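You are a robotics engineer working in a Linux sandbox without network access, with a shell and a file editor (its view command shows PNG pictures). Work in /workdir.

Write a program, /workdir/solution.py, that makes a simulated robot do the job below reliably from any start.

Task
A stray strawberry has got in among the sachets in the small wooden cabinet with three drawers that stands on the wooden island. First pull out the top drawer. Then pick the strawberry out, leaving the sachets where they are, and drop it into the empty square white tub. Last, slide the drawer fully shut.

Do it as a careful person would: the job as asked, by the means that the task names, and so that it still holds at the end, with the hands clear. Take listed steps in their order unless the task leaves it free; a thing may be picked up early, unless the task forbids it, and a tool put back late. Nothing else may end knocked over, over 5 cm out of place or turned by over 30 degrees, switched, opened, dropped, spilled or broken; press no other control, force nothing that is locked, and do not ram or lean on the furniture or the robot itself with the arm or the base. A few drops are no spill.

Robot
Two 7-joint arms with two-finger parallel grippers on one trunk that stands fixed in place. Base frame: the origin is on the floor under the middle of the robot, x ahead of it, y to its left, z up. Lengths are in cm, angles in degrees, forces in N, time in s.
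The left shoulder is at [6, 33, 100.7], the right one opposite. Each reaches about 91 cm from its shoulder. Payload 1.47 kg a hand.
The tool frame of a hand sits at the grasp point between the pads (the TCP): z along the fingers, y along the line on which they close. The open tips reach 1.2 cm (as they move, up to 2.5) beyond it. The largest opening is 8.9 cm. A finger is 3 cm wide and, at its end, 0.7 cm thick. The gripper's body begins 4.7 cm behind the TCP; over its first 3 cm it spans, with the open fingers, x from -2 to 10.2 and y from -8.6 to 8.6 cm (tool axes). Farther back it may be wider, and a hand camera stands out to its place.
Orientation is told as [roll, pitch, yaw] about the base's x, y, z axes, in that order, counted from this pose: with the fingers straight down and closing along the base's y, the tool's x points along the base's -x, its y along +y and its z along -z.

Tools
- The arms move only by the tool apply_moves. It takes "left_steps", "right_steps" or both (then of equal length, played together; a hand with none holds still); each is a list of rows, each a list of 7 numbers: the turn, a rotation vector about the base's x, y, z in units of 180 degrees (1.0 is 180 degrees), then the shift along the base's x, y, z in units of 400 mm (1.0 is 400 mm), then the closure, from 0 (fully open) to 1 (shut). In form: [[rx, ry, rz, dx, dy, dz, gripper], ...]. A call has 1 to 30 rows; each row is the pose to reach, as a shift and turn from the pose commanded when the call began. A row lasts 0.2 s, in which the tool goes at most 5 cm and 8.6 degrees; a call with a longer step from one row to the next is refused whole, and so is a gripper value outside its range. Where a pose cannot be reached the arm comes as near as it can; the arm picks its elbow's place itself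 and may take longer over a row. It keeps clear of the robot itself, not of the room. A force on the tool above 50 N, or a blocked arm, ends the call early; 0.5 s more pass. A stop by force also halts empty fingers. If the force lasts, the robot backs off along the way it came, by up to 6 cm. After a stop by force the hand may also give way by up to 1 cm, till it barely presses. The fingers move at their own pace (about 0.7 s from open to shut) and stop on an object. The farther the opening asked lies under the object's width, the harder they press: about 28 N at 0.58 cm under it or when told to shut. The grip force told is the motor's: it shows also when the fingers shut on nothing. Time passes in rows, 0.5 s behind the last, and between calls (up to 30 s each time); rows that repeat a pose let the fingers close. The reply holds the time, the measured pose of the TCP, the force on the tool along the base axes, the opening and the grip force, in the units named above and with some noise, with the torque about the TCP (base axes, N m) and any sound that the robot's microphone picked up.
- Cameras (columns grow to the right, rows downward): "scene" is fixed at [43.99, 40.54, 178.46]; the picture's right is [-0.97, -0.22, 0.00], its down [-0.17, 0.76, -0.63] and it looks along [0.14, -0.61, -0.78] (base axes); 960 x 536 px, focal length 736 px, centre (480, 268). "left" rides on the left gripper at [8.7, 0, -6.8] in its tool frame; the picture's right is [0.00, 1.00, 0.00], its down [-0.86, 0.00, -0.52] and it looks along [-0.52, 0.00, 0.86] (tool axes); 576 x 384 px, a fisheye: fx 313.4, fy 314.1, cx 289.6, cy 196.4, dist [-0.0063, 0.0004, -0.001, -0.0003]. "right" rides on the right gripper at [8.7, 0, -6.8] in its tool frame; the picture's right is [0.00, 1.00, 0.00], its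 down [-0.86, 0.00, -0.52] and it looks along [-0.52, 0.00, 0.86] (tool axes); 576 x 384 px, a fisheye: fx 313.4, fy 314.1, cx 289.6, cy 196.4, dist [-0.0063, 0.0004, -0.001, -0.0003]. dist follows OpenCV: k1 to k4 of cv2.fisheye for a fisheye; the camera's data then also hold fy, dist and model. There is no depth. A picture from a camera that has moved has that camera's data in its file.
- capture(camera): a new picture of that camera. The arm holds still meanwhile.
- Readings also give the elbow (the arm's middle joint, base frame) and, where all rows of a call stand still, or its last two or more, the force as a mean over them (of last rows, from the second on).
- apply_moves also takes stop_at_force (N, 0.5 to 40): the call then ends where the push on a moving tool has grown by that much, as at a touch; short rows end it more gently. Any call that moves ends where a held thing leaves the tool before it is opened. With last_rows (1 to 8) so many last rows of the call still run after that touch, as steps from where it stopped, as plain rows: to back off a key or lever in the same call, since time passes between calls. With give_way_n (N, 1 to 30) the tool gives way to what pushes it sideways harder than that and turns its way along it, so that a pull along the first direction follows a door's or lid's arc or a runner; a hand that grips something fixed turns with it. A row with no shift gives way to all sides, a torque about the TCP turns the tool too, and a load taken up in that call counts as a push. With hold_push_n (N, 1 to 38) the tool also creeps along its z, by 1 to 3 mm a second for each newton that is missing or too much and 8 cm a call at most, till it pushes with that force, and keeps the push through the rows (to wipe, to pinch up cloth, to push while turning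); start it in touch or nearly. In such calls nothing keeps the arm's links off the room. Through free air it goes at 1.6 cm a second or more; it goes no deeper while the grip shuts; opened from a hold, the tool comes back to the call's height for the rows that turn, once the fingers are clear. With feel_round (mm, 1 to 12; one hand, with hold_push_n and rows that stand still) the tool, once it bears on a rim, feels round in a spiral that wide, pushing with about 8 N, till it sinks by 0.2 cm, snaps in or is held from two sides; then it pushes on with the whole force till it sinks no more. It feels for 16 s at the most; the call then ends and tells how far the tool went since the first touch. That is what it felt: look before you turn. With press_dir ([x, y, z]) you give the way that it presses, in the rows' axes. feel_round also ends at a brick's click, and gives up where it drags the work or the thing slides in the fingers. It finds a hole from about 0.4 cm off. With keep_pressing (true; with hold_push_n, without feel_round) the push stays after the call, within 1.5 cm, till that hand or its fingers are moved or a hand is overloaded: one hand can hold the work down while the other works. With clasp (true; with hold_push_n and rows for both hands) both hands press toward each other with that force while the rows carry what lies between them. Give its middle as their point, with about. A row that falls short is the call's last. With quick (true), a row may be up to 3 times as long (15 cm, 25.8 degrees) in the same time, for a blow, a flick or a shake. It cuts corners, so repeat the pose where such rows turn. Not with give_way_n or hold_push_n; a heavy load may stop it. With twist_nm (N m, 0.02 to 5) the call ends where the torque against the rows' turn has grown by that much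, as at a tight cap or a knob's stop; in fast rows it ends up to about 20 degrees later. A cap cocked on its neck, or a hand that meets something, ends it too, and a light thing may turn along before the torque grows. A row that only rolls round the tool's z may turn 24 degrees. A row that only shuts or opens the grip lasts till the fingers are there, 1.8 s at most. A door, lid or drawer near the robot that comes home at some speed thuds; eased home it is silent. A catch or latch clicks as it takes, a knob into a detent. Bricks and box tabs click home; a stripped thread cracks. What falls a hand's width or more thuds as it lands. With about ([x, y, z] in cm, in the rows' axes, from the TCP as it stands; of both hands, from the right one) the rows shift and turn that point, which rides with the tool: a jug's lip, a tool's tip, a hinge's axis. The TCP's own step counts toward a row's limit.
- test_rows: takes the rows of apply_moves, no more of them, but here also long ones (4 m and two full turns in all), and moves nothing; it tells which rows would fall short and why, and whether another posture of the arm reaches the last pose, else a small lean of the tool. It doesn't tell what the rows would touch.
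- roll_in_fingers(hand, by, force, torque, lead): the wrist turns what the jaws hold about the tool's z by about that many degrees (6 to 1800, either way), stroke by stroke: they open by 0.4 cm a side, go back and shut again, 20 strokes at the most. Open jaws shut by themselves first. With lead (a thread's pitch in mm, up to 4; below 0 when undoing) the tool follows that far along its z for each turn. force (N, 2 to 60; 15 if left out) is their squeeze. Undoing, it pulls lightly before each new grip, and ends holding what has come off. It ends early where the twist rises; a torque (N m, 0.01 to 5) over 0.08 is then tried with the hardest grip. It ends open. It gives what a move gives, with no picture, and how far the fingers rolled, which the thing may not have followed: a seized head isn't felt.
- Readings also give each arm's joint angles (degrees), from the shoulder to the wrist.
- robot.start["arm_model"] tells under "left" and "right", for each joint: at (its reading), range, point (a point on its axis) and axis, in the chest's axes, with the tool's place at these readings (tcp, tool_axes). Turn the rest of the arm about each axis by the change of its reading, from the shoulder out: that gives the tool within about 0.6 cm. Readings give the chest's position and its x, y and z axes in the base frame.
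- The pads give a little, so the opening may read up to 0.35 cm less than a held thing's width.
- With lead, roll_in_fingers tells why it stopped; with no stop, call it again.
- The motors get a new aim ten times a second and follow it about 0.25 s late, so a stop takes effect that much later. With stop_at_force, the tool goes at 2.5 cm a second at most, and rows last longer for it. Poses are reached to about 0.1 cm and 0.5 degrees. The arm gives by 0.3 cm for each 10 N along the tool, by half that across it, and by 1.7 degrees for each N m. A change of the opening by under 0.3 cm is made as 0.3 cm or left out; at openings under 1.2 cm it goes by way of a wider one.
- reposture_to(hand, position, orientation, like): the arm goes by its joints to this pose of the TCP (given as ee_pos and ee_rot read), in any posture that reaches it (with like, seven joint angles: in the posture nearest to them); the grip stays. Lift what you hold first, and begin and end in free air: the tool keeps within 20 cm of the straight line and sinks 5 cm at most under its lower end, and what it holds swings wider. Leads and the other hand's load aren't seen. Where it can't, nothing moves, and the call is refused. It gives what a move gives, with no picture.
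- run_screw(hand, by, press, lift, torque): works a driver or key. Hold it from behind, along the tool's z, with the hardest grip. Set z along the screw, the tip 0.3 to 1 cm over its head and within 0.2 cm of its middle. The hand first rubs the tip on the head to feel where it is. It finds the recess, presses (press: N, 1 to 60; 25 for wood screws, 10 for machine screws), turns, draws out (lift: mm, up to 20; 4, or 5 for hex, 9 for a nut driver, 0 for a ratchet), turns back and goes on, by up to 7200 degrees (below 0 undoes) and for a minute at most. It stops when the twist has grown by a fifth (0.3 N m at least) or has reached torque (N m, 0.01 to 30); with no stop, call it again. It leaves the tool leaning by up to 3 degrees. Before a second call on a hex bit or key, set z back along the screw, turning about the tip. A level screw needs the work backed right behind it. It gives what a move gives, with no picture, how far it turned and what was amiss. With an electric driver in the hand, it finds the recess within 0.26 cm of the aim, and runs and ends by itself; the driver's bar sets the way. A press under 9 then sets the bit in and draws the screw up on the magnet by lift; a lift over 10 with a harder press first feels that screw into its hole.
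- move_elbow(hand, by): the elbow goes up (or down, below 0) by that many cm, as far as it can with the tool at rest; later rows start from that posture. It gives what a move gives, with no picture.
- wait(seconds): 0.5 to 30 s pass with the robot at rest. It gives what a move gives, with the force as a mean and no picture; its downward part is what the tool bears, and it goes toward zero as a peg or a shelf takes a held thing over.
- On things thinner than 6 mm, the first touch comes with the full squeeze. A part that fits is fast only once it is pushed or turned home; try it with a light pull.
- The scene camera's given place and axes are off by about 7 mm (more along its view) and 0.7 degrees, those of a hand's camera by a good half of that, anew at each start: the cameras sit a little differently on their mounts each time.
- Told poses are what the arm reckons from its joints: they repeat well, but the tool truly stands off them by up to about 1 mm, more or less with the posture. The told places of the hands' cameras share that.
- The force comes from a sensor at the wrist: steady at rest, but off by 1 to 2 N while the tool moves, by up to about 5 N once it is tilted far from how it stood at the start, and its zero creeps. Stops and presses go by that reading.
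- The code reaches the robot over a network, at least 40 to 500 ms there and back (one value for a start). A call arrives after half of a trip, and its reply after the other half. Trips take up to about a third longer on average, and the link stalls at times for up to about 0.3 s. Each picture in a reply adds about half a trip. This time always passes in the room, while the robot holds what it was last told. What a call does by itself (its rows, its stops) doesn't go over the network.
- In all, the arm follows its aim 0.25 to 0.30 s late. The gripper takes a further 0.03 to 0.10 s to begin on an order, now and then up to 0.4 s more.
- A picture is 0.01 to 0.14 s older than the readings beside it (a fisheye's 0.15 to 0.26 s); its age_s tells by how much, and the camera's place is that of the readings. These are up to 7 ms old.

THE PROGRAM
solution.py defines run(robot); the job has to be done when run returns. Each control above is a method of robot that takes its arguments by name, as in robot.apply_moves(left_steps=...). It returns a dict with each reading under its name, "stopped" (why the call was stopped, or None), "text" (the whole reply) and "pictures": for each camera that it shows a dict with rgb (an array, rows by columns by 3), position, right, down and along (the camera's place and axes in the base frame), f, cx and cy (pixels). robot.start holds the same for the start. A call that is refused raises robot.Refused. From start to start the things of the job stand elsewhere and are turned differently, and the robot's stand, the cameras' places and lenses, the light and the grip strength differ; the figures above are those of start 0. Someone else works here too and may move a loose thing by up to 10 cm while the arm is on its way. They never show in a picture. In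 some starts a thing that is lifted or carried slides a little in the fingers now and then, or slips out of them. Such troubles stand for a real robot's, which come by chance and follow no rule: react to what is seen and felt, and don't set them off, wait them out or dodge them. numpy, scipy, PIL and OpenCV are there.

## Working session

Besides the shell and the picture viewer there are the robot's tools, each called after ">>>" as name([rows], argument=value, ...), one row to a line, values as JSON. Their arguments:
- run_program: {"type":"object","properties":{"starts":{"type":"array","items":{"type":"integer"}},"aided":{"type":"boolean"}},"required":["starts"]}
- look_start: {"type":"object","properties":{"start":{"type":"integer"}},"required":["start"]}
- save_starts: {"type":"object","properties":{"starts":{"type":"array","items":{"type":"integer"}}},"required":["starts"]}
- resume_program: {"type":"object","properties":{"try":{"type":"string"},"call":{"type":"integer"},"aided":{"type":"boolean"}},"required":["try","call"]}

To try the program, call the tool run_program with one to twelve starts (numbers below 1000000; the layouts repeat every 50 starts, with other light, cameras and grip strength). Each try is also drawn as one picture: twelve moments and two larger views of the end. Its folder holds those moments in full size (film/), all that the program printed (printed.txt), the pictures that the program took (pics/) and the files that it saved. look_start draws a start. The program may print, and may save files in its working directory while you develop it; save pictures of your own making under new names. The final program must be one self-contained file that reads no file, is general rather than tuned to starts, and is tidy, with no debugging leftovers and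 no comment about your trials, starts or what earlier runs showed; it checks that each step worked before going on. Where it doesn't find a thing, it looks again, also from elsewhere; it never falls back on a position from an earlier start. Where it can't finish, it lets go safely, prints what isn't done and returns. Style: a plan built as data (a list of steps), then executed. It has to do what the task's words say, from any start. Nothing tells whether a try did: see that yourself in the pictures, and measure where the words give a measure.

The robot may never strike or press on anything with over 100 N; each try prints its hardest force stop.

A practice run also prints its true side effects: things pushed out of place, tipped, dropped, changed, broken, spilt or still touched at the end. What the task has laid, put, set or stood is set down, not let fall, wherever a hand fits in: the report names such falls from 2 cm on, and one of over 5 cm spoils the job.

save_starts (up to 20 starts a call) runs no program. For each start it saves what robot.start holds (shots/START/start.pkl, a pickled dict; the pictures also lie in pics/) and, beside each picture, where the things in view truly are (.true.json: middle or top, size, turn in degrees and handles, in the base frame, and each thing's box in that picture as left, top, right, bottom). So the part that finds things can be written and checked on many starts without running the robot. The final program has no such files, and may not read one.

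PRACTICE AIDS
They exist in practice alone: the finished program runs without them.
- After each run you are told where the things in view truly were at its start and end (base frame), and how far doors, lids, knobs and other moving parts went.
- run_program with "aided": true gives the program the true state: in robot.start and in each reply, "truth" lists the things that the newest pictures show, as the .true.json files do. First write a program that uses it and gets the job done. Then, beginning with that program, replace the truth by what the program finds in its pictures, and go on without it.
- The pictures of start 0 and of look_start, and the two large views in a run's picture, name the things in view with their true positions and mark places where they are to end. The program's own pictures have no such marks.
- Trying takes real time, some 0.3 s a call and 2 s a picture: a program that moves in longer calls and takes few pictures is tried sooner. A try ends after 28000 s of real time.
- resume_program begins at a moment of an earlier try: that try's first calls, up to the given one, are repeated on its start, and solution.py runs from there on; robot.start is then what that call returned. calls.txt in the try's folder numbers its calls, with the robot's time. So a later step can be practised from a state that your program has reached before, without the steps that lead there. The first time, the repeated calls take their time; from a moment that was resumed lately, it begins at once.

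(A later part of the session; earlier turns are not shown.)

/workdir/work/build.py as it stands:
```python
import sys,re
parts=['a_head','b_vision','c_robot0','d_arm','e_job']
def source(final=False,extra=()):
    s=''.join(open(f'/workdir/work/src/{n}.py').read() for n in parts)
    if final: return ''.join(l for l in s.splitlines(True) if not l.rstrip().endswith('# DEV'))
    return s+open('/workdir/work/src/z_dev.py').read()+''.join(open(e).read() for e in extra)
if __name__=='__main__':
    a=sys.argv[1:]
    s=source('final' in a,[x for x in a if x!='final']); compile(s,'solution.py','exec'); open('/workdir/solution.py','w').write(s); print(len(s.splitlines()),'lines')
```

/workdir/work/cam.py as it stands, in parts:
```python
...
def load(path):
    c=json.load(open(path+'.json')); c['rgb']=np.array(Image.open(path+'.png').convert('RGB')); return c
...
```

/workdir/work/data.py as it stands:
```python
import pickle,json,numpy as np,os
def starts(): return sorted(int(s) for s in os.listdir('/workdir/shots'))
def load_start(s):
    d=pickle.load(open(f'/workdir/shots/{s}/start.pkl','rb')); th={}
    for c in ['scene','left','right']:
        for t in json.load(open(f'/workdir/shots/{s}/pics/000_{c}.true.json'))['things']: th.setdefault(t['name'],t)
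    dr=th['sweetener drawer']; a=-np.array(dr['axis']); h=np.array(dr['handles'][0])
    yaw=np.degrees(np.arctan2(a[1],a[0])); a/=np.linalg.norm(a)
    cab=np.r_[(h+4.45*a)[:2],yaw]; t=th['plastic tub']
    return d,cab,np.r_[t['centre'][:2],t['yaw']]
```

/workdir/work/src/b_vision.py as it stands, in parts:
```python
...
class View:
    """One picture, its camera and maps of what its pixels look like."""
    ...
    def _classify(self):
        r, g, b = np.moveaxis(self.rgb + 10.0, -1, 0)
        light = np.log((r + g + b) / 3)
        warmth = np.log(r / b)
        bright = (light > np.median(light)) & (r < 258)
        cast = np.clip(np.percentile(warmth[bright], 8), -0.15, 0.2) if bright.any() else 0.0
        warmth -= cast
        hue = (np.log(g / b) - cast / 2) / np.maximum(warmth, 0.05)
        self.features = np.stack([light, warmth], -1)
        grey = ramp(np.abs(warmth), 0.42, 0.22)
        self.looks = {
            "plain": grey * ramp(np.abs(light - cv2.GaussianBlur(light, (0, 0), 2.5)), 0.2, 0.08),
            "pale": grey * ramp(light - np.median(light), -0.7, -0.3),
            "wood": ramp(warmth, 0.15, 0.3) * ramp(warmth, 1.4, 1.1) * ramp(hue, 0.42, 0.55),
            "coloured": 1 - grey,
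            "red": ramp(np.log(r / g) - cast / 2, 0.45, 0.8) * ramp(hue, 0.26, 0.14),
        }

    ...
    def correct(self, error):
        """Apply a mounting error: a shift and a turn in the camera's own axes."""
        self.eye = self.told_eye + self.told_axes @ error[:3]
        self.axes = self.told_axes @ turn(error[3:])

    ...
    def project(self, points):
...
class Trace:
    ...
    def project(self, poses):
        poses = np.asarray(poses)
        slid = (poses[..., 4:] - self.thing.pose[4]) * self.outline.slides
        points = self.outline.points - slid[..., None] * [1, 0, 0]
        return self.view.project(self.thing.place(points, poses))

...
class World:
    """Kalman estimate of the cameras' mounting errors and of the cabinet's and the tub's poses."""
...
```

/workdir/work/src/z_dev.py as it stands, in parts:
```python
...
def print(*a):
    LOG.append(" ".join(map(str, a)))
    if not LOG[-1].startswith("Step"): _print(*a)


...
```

>>> resume_program(try="019_start25", call=38)

```text
start 25: the program ran to its end; ended at 180 s after 63 calls; force stops 0; side effects: berry broken; berry is still touched; picture: runs/029_start25/film.png
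truly, at the start (base frame, cm): sweetener drawer middle [80.5, -1.5, 113.2], slid to 0.0 (shut 0.0, open 12.0); strawberry middle [81.9, -1.4, 112.4], turned -86.0 degrees; plastic tub middle [61.6, -3.6, 93.0], turned -25.0 degrees
truly, at the end (base frame, cm): sweetener drawer middle [66.9, -2.5, 113.2], slid to 11.99 (shut 0.0, open 12.0); strawberry middle [68.4, -2.4, 112.5], turned -85.0 degrees; plastic tub middle [61.6, -3.6, 93.0], turned -25.0 degrees; sweetener sachet middle [68.2, -6.9, 111.3], turned -80.0 degrees; sweetener sachet middle [67.4, 2.0, 111.3], turned -75.0 degrees; sweetener sachet middle [74.2, -6.4, 111.3], turned -74.0 degrees; sweetener sachet middle [73.4, 2.6, 111.3], turned -79.0 degrees; salt drawer middle [78.9, -1.4, 102.6], slid to 0.0 (shut 0.0, open 12.0); sachet caddy middle [84.7, -0.9, 104.5], turned -85.0 degrees; pepper drawer middle [78.9, -1.4, 92.0], slid to 0.0 (shut 0.0, open 12.0); pager middle [80.1, 18.1, 88.9], turned -86.0 degrees; pager middle [91.1, 18.8, 88.9], turned -86.0 degrees; call key middle [72.9, 30.9, 91.7], slid to -0.0 (shut 0.0, open 0.3); 9 key middle [76.6, 31.1, 91.7], slid to -0.0 (shut 0.0, open 0.3); 6 key middle [80.3, 31.4, 91.7], slid to -0.0 (shut 0.0, open 0.3); 0 key middle [72.7, 34.6, 91.7], slid to -0.0 (shut 0.0, open 0.3)
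truly, parts that move: sweetener drawer slides from 0 (shut) to 120 (open) mm: 0 at the start, 0 to 119.9 on the way, 119.9 at the end; salt drawer slides from 0 (shut) to 120 (open) mm: 0 at the start, 0 to 0 on the way, 0 at the end; pepper drawer slides from 0 (shut) to 120 (open) mm: 0 at the start, 0 to 0 on the way, 0 at the end; call key slides from 0 (shut) to 3 (open) mm: -0 at the start, -0 to -0 on the way, -0 at the end; 9 key slides from 0 (shut) to 3 (open) mm: -0 at the start, -0 to -0 on the way, -0 at the end; 6 key slides from 0 (shut) to 3 (open) mm: -0 at the start, -0 to -0 on the way, -0 at the end; 0 key slides from 0 (shut) to 3 (open) mm: -0 at the start, -0 to -0 on the way, -0 at the end
under 0.46 0.20: 3.03/7 3.03/7 3.00/6 2.96/6 | 0.20: 3.00/4 T(1,1>2.98) 2.74/6 2.74/7 | 0.60: 2.74/6 2.74/8 2.74/6 2.74/8 | 1.00: 2.74/7 2.74/6 2.74/6 2.66/8 | 1.30: 2.66/7 2.74/6 2.74/6 2.74/7
```

```bash
cd /workdir/runs/019_start24; grep -n -E "Trouble|Step|see #|spot|arms" log.txt | sed -n '14,48p' | cut -c1-150; sed -n '33,42p' calls.txt | tr '\n' ';'; ls pics | tr '\n' ' '; cat /workdir/work/t_plan.py | head -30
```

```text
33:[54]   spot drawer [ 66.6  -18.37 112.51] size 1.04 round 0.79 fill 0.96  likely
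35:[61]   see #8 right cabinet  [0.72, 0.9] [ 74.07 -19.21  -7.01   0.06  11.91] 
36:[61]   spot drawer [ 66.7  -18.45 112.51] size 0.98 round 0.80 fill 0.95  likely
40:Step: drop the strawberry into the tub
41:[66]   see #9 scene tub None [0.72, 0.9] [ 63.09  14.52 -20.68   0.02   0.  ] 
46:Trouble: the right hand stopped on its way: stopped in row 11 (right hand): the held thing left the tool; the commanded pose is now the measured on
48:[72]   see #10 scene cabinet True [0.98, 5.1] [ 74.04 -19.18  -6.96   0.06  11.9 ] 
49:Step: pick the strawberry out
51:[77]   see #11 right cabinet  [0.53, 0.2, 0.53, 0.2] [ 74.04 -19.18  -6.96   0.06  11.9 ] 
53:[80]   see #12 right cabinet  [0.85, 2.2, 0.97, 2.9] [ 74.22 -19.37  -6.9    0.06  11.78] 
54:[80]   spot island [64.71  6.67 89.37] size 1.13 round 0.91 fill 0.88  likely
55:[80] arms [np.float64(-7.4), np.float64(-6.0)]
58:Trouble: there is no room for the fingers round the strawberry
60:[90]   see #13 scene cabinet True [0.99, 5.1] [ 74.04 -19.19  -6.92   0.06  11.9 ] 
61:Step: pick the strawberry out
64:[101]   see #14 left cabinet  [0.79, 1.7, 0.79, 1.7] [ 74.04 -19.19  -6.86   0.05  11.9 ] 
65:[101]   spot island [64.25  6.34 89.37] size 0.98 round 0.61 fill 0.85  
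67:[104]   see #15 left cabinet  [0.93, 2.9] [ 74.04 -19.2   -6.83   0.05  11.9 ] 
68:[104]   spot island [63.89  6.59 89.37] size 1.05 round 0.64 fill 0.91  
70:[107]   see #16 left cabinet  [0.85, 3.1, 0.91, 3.7] [ 74.16 -19.62  -6.79   0.05  11.91] 
72:[111]   see #17 left cabinet  [0.92, 3.4] [ 74.05 -19.24  -6.73   0.04  11.91] 
73:[111]   spot island [64.19  6.67 89.37] size 1.28 round 0.86 fill 0.83  
75:[115]   see #18 left cabinet  [0.85, 1.2, 0.85, 1.2] [ 74.05 -19.24  -6.71   0.04  11.91] 
76:[115]   spot island [63.67  6.96 89.37] size 1.22 round 0.72 fill 0.85  
78:[119]   see #19 left cabinet  [0.78, 1.4, 0.78, 1.4] [ 74.03 -19.24  -6.71   0.05  11.91] 
80:[122]   see #20 left cabinet  [0.93, 3.7] [ 74.04 -19.25  -6.72   0.05  11.91] 
82:[128]   see #21 left cabinet  [0.94, 4.0] [ 74.01 -19.21  -6.83   0.05  11.95] 
83:[128]   spot island [64.66  6.97 89.37] size 1.11 round 0.87 fill 0.95  likely
84:[128] arms [np.float64(-7.4), np.float64(-6.0)]
85:Trouble: there is no room for the fingers round the strawberry
87:[128]   see #22 scene cabinet True [0.98, 4.8] [ 74.04 -19.21  -6.83   0.05  11.9 ] 
88:Step: pick the strawberry out
91:[136]   see #23 left cabinet  [0.98, 4.8] [ 74.04 -19.21  -6.83   0.05  11.9 ] 
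92:[136]   spot island [64.72  6.39 89.37] size 1.00 round 0.92 fill 0.90  likely
93:[136] arms [np.float64(-7.4), np.float64(-6.0)]
33 67.3 s test_rows;34 69.8 s apply_moves;35 72.5 s apply_moves;36 73.8 s apply_moves;37 74.1 s capture;38 74.6 s test_rows;39 76.7 s apply_moves;40 77.0 s capture;41 77.7 s test_rows;42 79.9 s apply_moves;import sys,time
from data import *
from build import source
exec(source())
class Mock:
    class Refused(Exception): pass
    def __init__(s,d): s.start=d
def note(*a,**k): pass
for s in (list(map(int,sys.argv[1:])) or range(30)):
    d,cab,tub=load_start(s); j=Job(Mock(d)); j.cabinet.pose[:]=[*cab,0,12]; j.tub.pose[:]=[*tub,0,0]; j.world.found=[j.cabinet,j.tub]
    j.park=lambda a:None
    b=Berry('drawer',j.cabinet.point(4.45-12,0,24.45)); j.choose_arm(b.position); a=j.arm; t=time.time()
    poses,costs=j.grasps(b); sp=a.spare_reach(poses); drag=[0]
    if sp.max()<=0.25:
        j.pull=lambda x:drag.__setitem__(0,x); j.draw_cabinet_nearer(poses); j.cabinet.pose[:2]-=drag[0]*j.cabinet.inward[:2]
        b=Berry('drawer',j.cabinet.point(4.45-12,0,24.45)); poses,costs=j.grasps(b); sp=a.spare_reach(poses)
    lean=heading(j.cabinet.yaw)[:2]; ok=sp>0.25
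    ap=next(j.approaches(poses[ok],costs[ok],lambda p:[p+np.r_[0,0,8.5,m*lean,0] for m in (20,10,0)],j.shape(4.6,0.4),0.29))
    it=(b.position-ap.target[:3])@tool_axes(ap.target); cl=j.clearance(ap.target[None],j.shape(4.6,0.4))[0]
    j.berry=Berry('hand',it); a.grip_force=4; a.opening=a.asked_opening=3; a.pose=ap.entry; t1=time.time()
    r=next(j.releases(),None); t2=time.time()
    if r is None: print(s,'NO RELEASE'); continue
    ro=next(j.routes(r.entry),None); t3=time.time()
    bp=r.target[:3]+tool_axes(r.target)@it
    print(s,a.side,'drag',drag[0],'tilt %.0f az %.0f'%(np.hypot(*ap.target[3:5]),bearing(ap.target[3:5])-cab[2]),it.round(2),'spare %.1f clear %.2f'%(a.spare_reach(ap.target),cl),'| rel tilt %.0f az %.0f'%(np.hypot(*r.target[3:5]),bearing(r.target[3:5])),j.tub.local(bp).round(1),'spare %.1f'%a.spare_reach(r.target),'vias',[p[:3].round().tolist() for p in ro[:-1]] if ro else None,'cpu %.1f %.1f %.1f'%(t1-t,t2-t1,t3-t2),flush=True)ls: cannot access 'pics': No such file or directory
```

View /workdir/runs/019_start24/film.png

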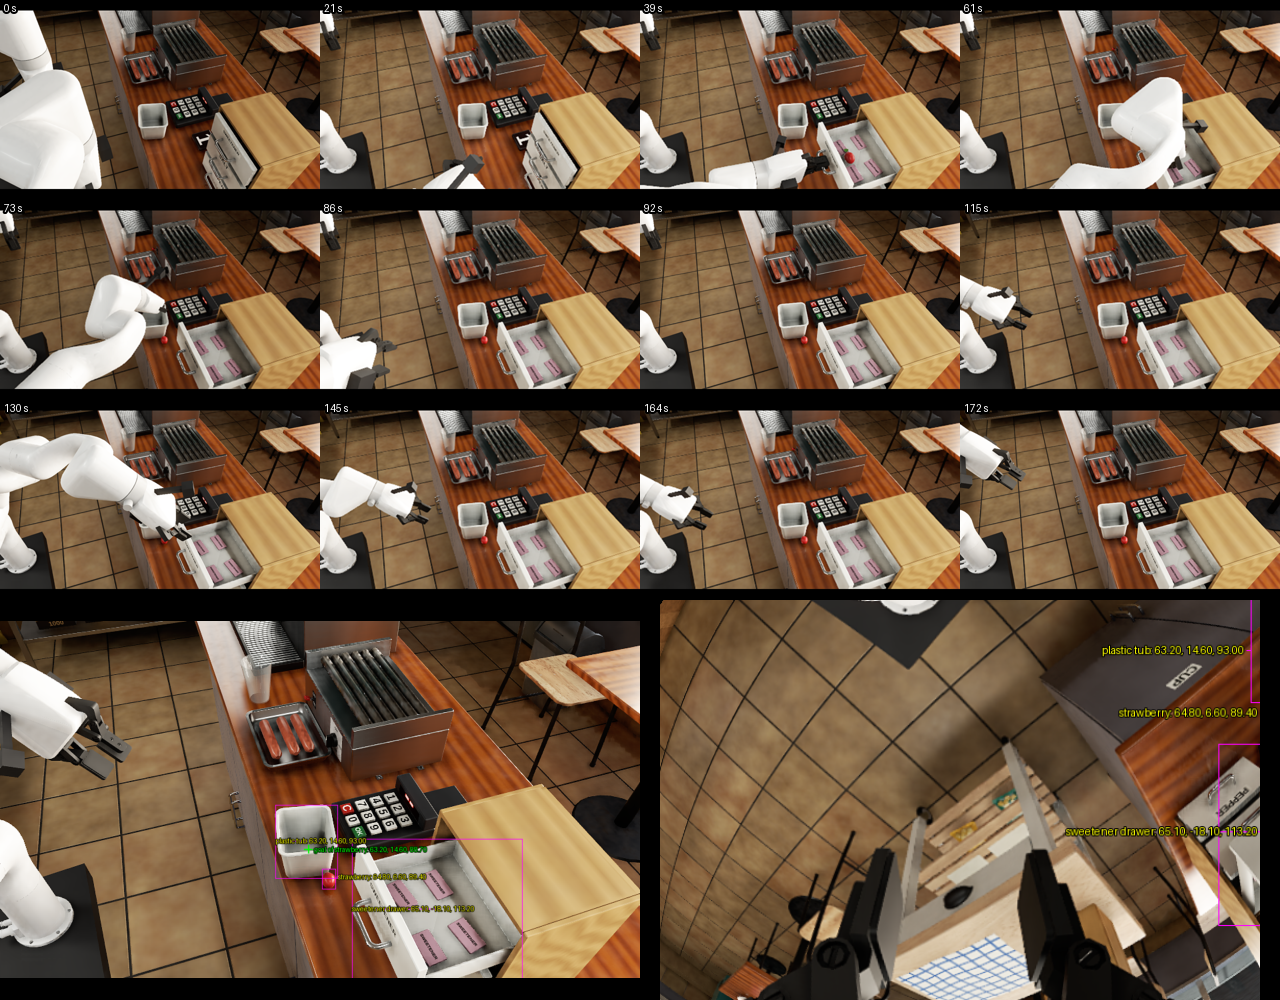

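```bash
cd /workdir/work; cat t_ov2.py | head -20; cat > t_red.py <<'P'
import sys,pickle
from build import source
exec(source())
run=sys.argv[1]; pos=np.array(eval(sys.argv[2]),float); V=pickle.load(open(f'/workdir/runs/{run}/views.pkl','rb')); tiles=[]
for k in map(int,sys.argv[3:]):
    d=V[k]; p=dict(d['picture']); p['rgb']=cv2.imdecode(p['rgb'],1); v=View(d['camera'],p,d['balls']); v.correct(d['mean'][World.SLOTS[d['camera']]])
    c=v.project(pos); r=4*v.focal[0]/np.linalg.norm(pos-v.eye); s=80/r; M=np.array([[s,0,80-s*c[0]],[0,s,80-s*c[1]]])
    a=cv2.warpAffine(p['rgb'],M,(160,160)); b=cv2.warpAffine((v.looks['red']*255).astype(np.uint8),M,(160,160),flags=0)
    tiles.append(np.vstack([a,np.dstack([b,b,np.where(b>127,255,0).astype(np.uint8)])]))
cv2.imwrite('z.png',np.hstack(tiles)[...,::-1])
P
python3 t_red.py 019_start24 64.8,6.6,89.4 10 12 14 15 17 18 21 23
```

```text
from t_ov import *
ims=[]
for a in sys.argv[1:]:
    run,k=a.split(':'); V=load(run); v,w=setup(V[int(k[1:])]); th=w.cabinet if k[0]=='c' else w.tub
    f=w.fit(v,th,th.pose); r=w.follow(v,th)
    if not r: w.mean[:]=f.mean; w.adopt(v)
    print(a,r,w.last_fit,err(w,th,V[int(k[1:])]['truth']),w.mean[w.SLOTS[v.camera]].round(2))
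    ims.append(cv2.resize(ov(v,w),(768,512)))
montage(ims,'z.png',2)
```

View /workdir/work/z.png

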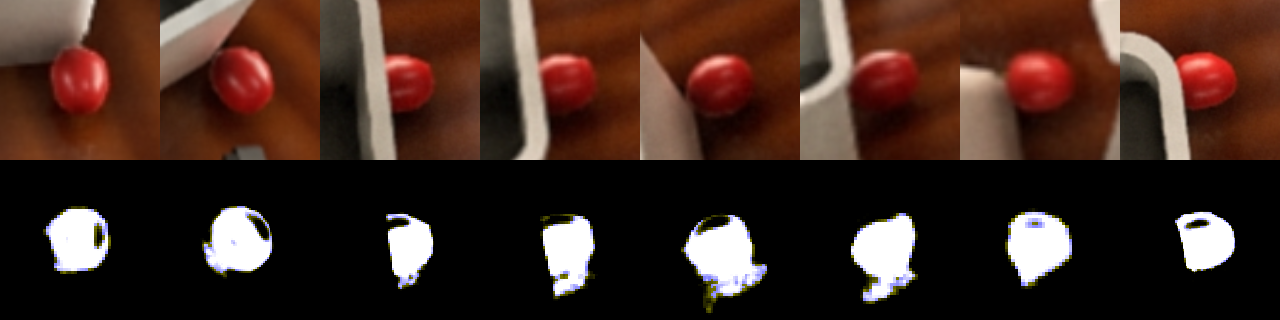

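```bash
cd /workdir/work; cp -r src src_019; cat > t_red2.py <<'P'
import sys,pickle
from build import source
exec(source().replace('self.features = np.stack','self.hue=hue; self.redness=np.log(r / g) - cast / 2; self.features = np.stack'))
def tiles(run,pos,ks):
  V=pickle.load(open(f'/workdir/runs/{run}/views.pkl','rb')); pos=np.array(pos,float)
  for k in ks:
    d=V[k]; p=dict(d['picture']); p['rgb']=cv2.imdecode(p['rgb'],1); v=View(d['camera'],p,d['balls']); v.correct(d['mean'][World.SLOTS[d['camera']]])
    c=v.project(pos); r=3.5*v.focal[0]/np.linalg.norm(pos-v.eye); s=70/r; M=np.array([[s,0,70-s*c[0]],[0,s,70-s*c[1]]])
    W=lambda im,f=0:cv2.warpAffine(im,M,(140,140),flags=f)
    red=W(v.looks['red'].astype(np.float32))>0.5; hue=W(v.hue.astype(np.float32)); med=np.median(hue[red]); print(k,'hue',np.percentile(hue[red],[10,50,75,90]).round(2),'bg',np.median(hue[~red]).round(2))
    yield np.vstack([W(p['rgb'],1),cv2.applyColorMap(np.clip((hue+0.15)/0.6*255,0,255).astype(np.uint8),cv2.COLORMAP_JET),np.dstack([red,red&(hue<med+0.1),red&(hue<med+0.06)]).astype(np.uint8)*255])
T=list(tiles('019_start24',[64.8,6.6,89.4],[10,12,15,17,18,21]))+list(tiles('019_start24',[66.7,-18.45,112.5],[6,7,8]))
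cv2.imwrite('z.png',np.hstack(T)[...,::-1])
P
python3 t_red2.py
```

```text
10 hue [0.05 0.09 0.12 0.16] bg 0.46
12 hue [0.03 0.07 0.12 0.16] bg 0.47
15 hue [0.02 0.05 0.11 0.16] bg 0.51
17 hue [0.01 0.06 0.12 0.17] bg 0.45
18 hue [0.01 0.04 0.11 0.16] bg 0.46
21 hue [0.04 0.08 0.11 0.15] bg 0.42
6 hue [0.02 0.04 0.06 0.07] bg 0.41
7 hue [0.   0.04 0.06 0.07] bg 0.35
8 hue [-0.02  0.02  0.04  0.07] bg 0.4
```

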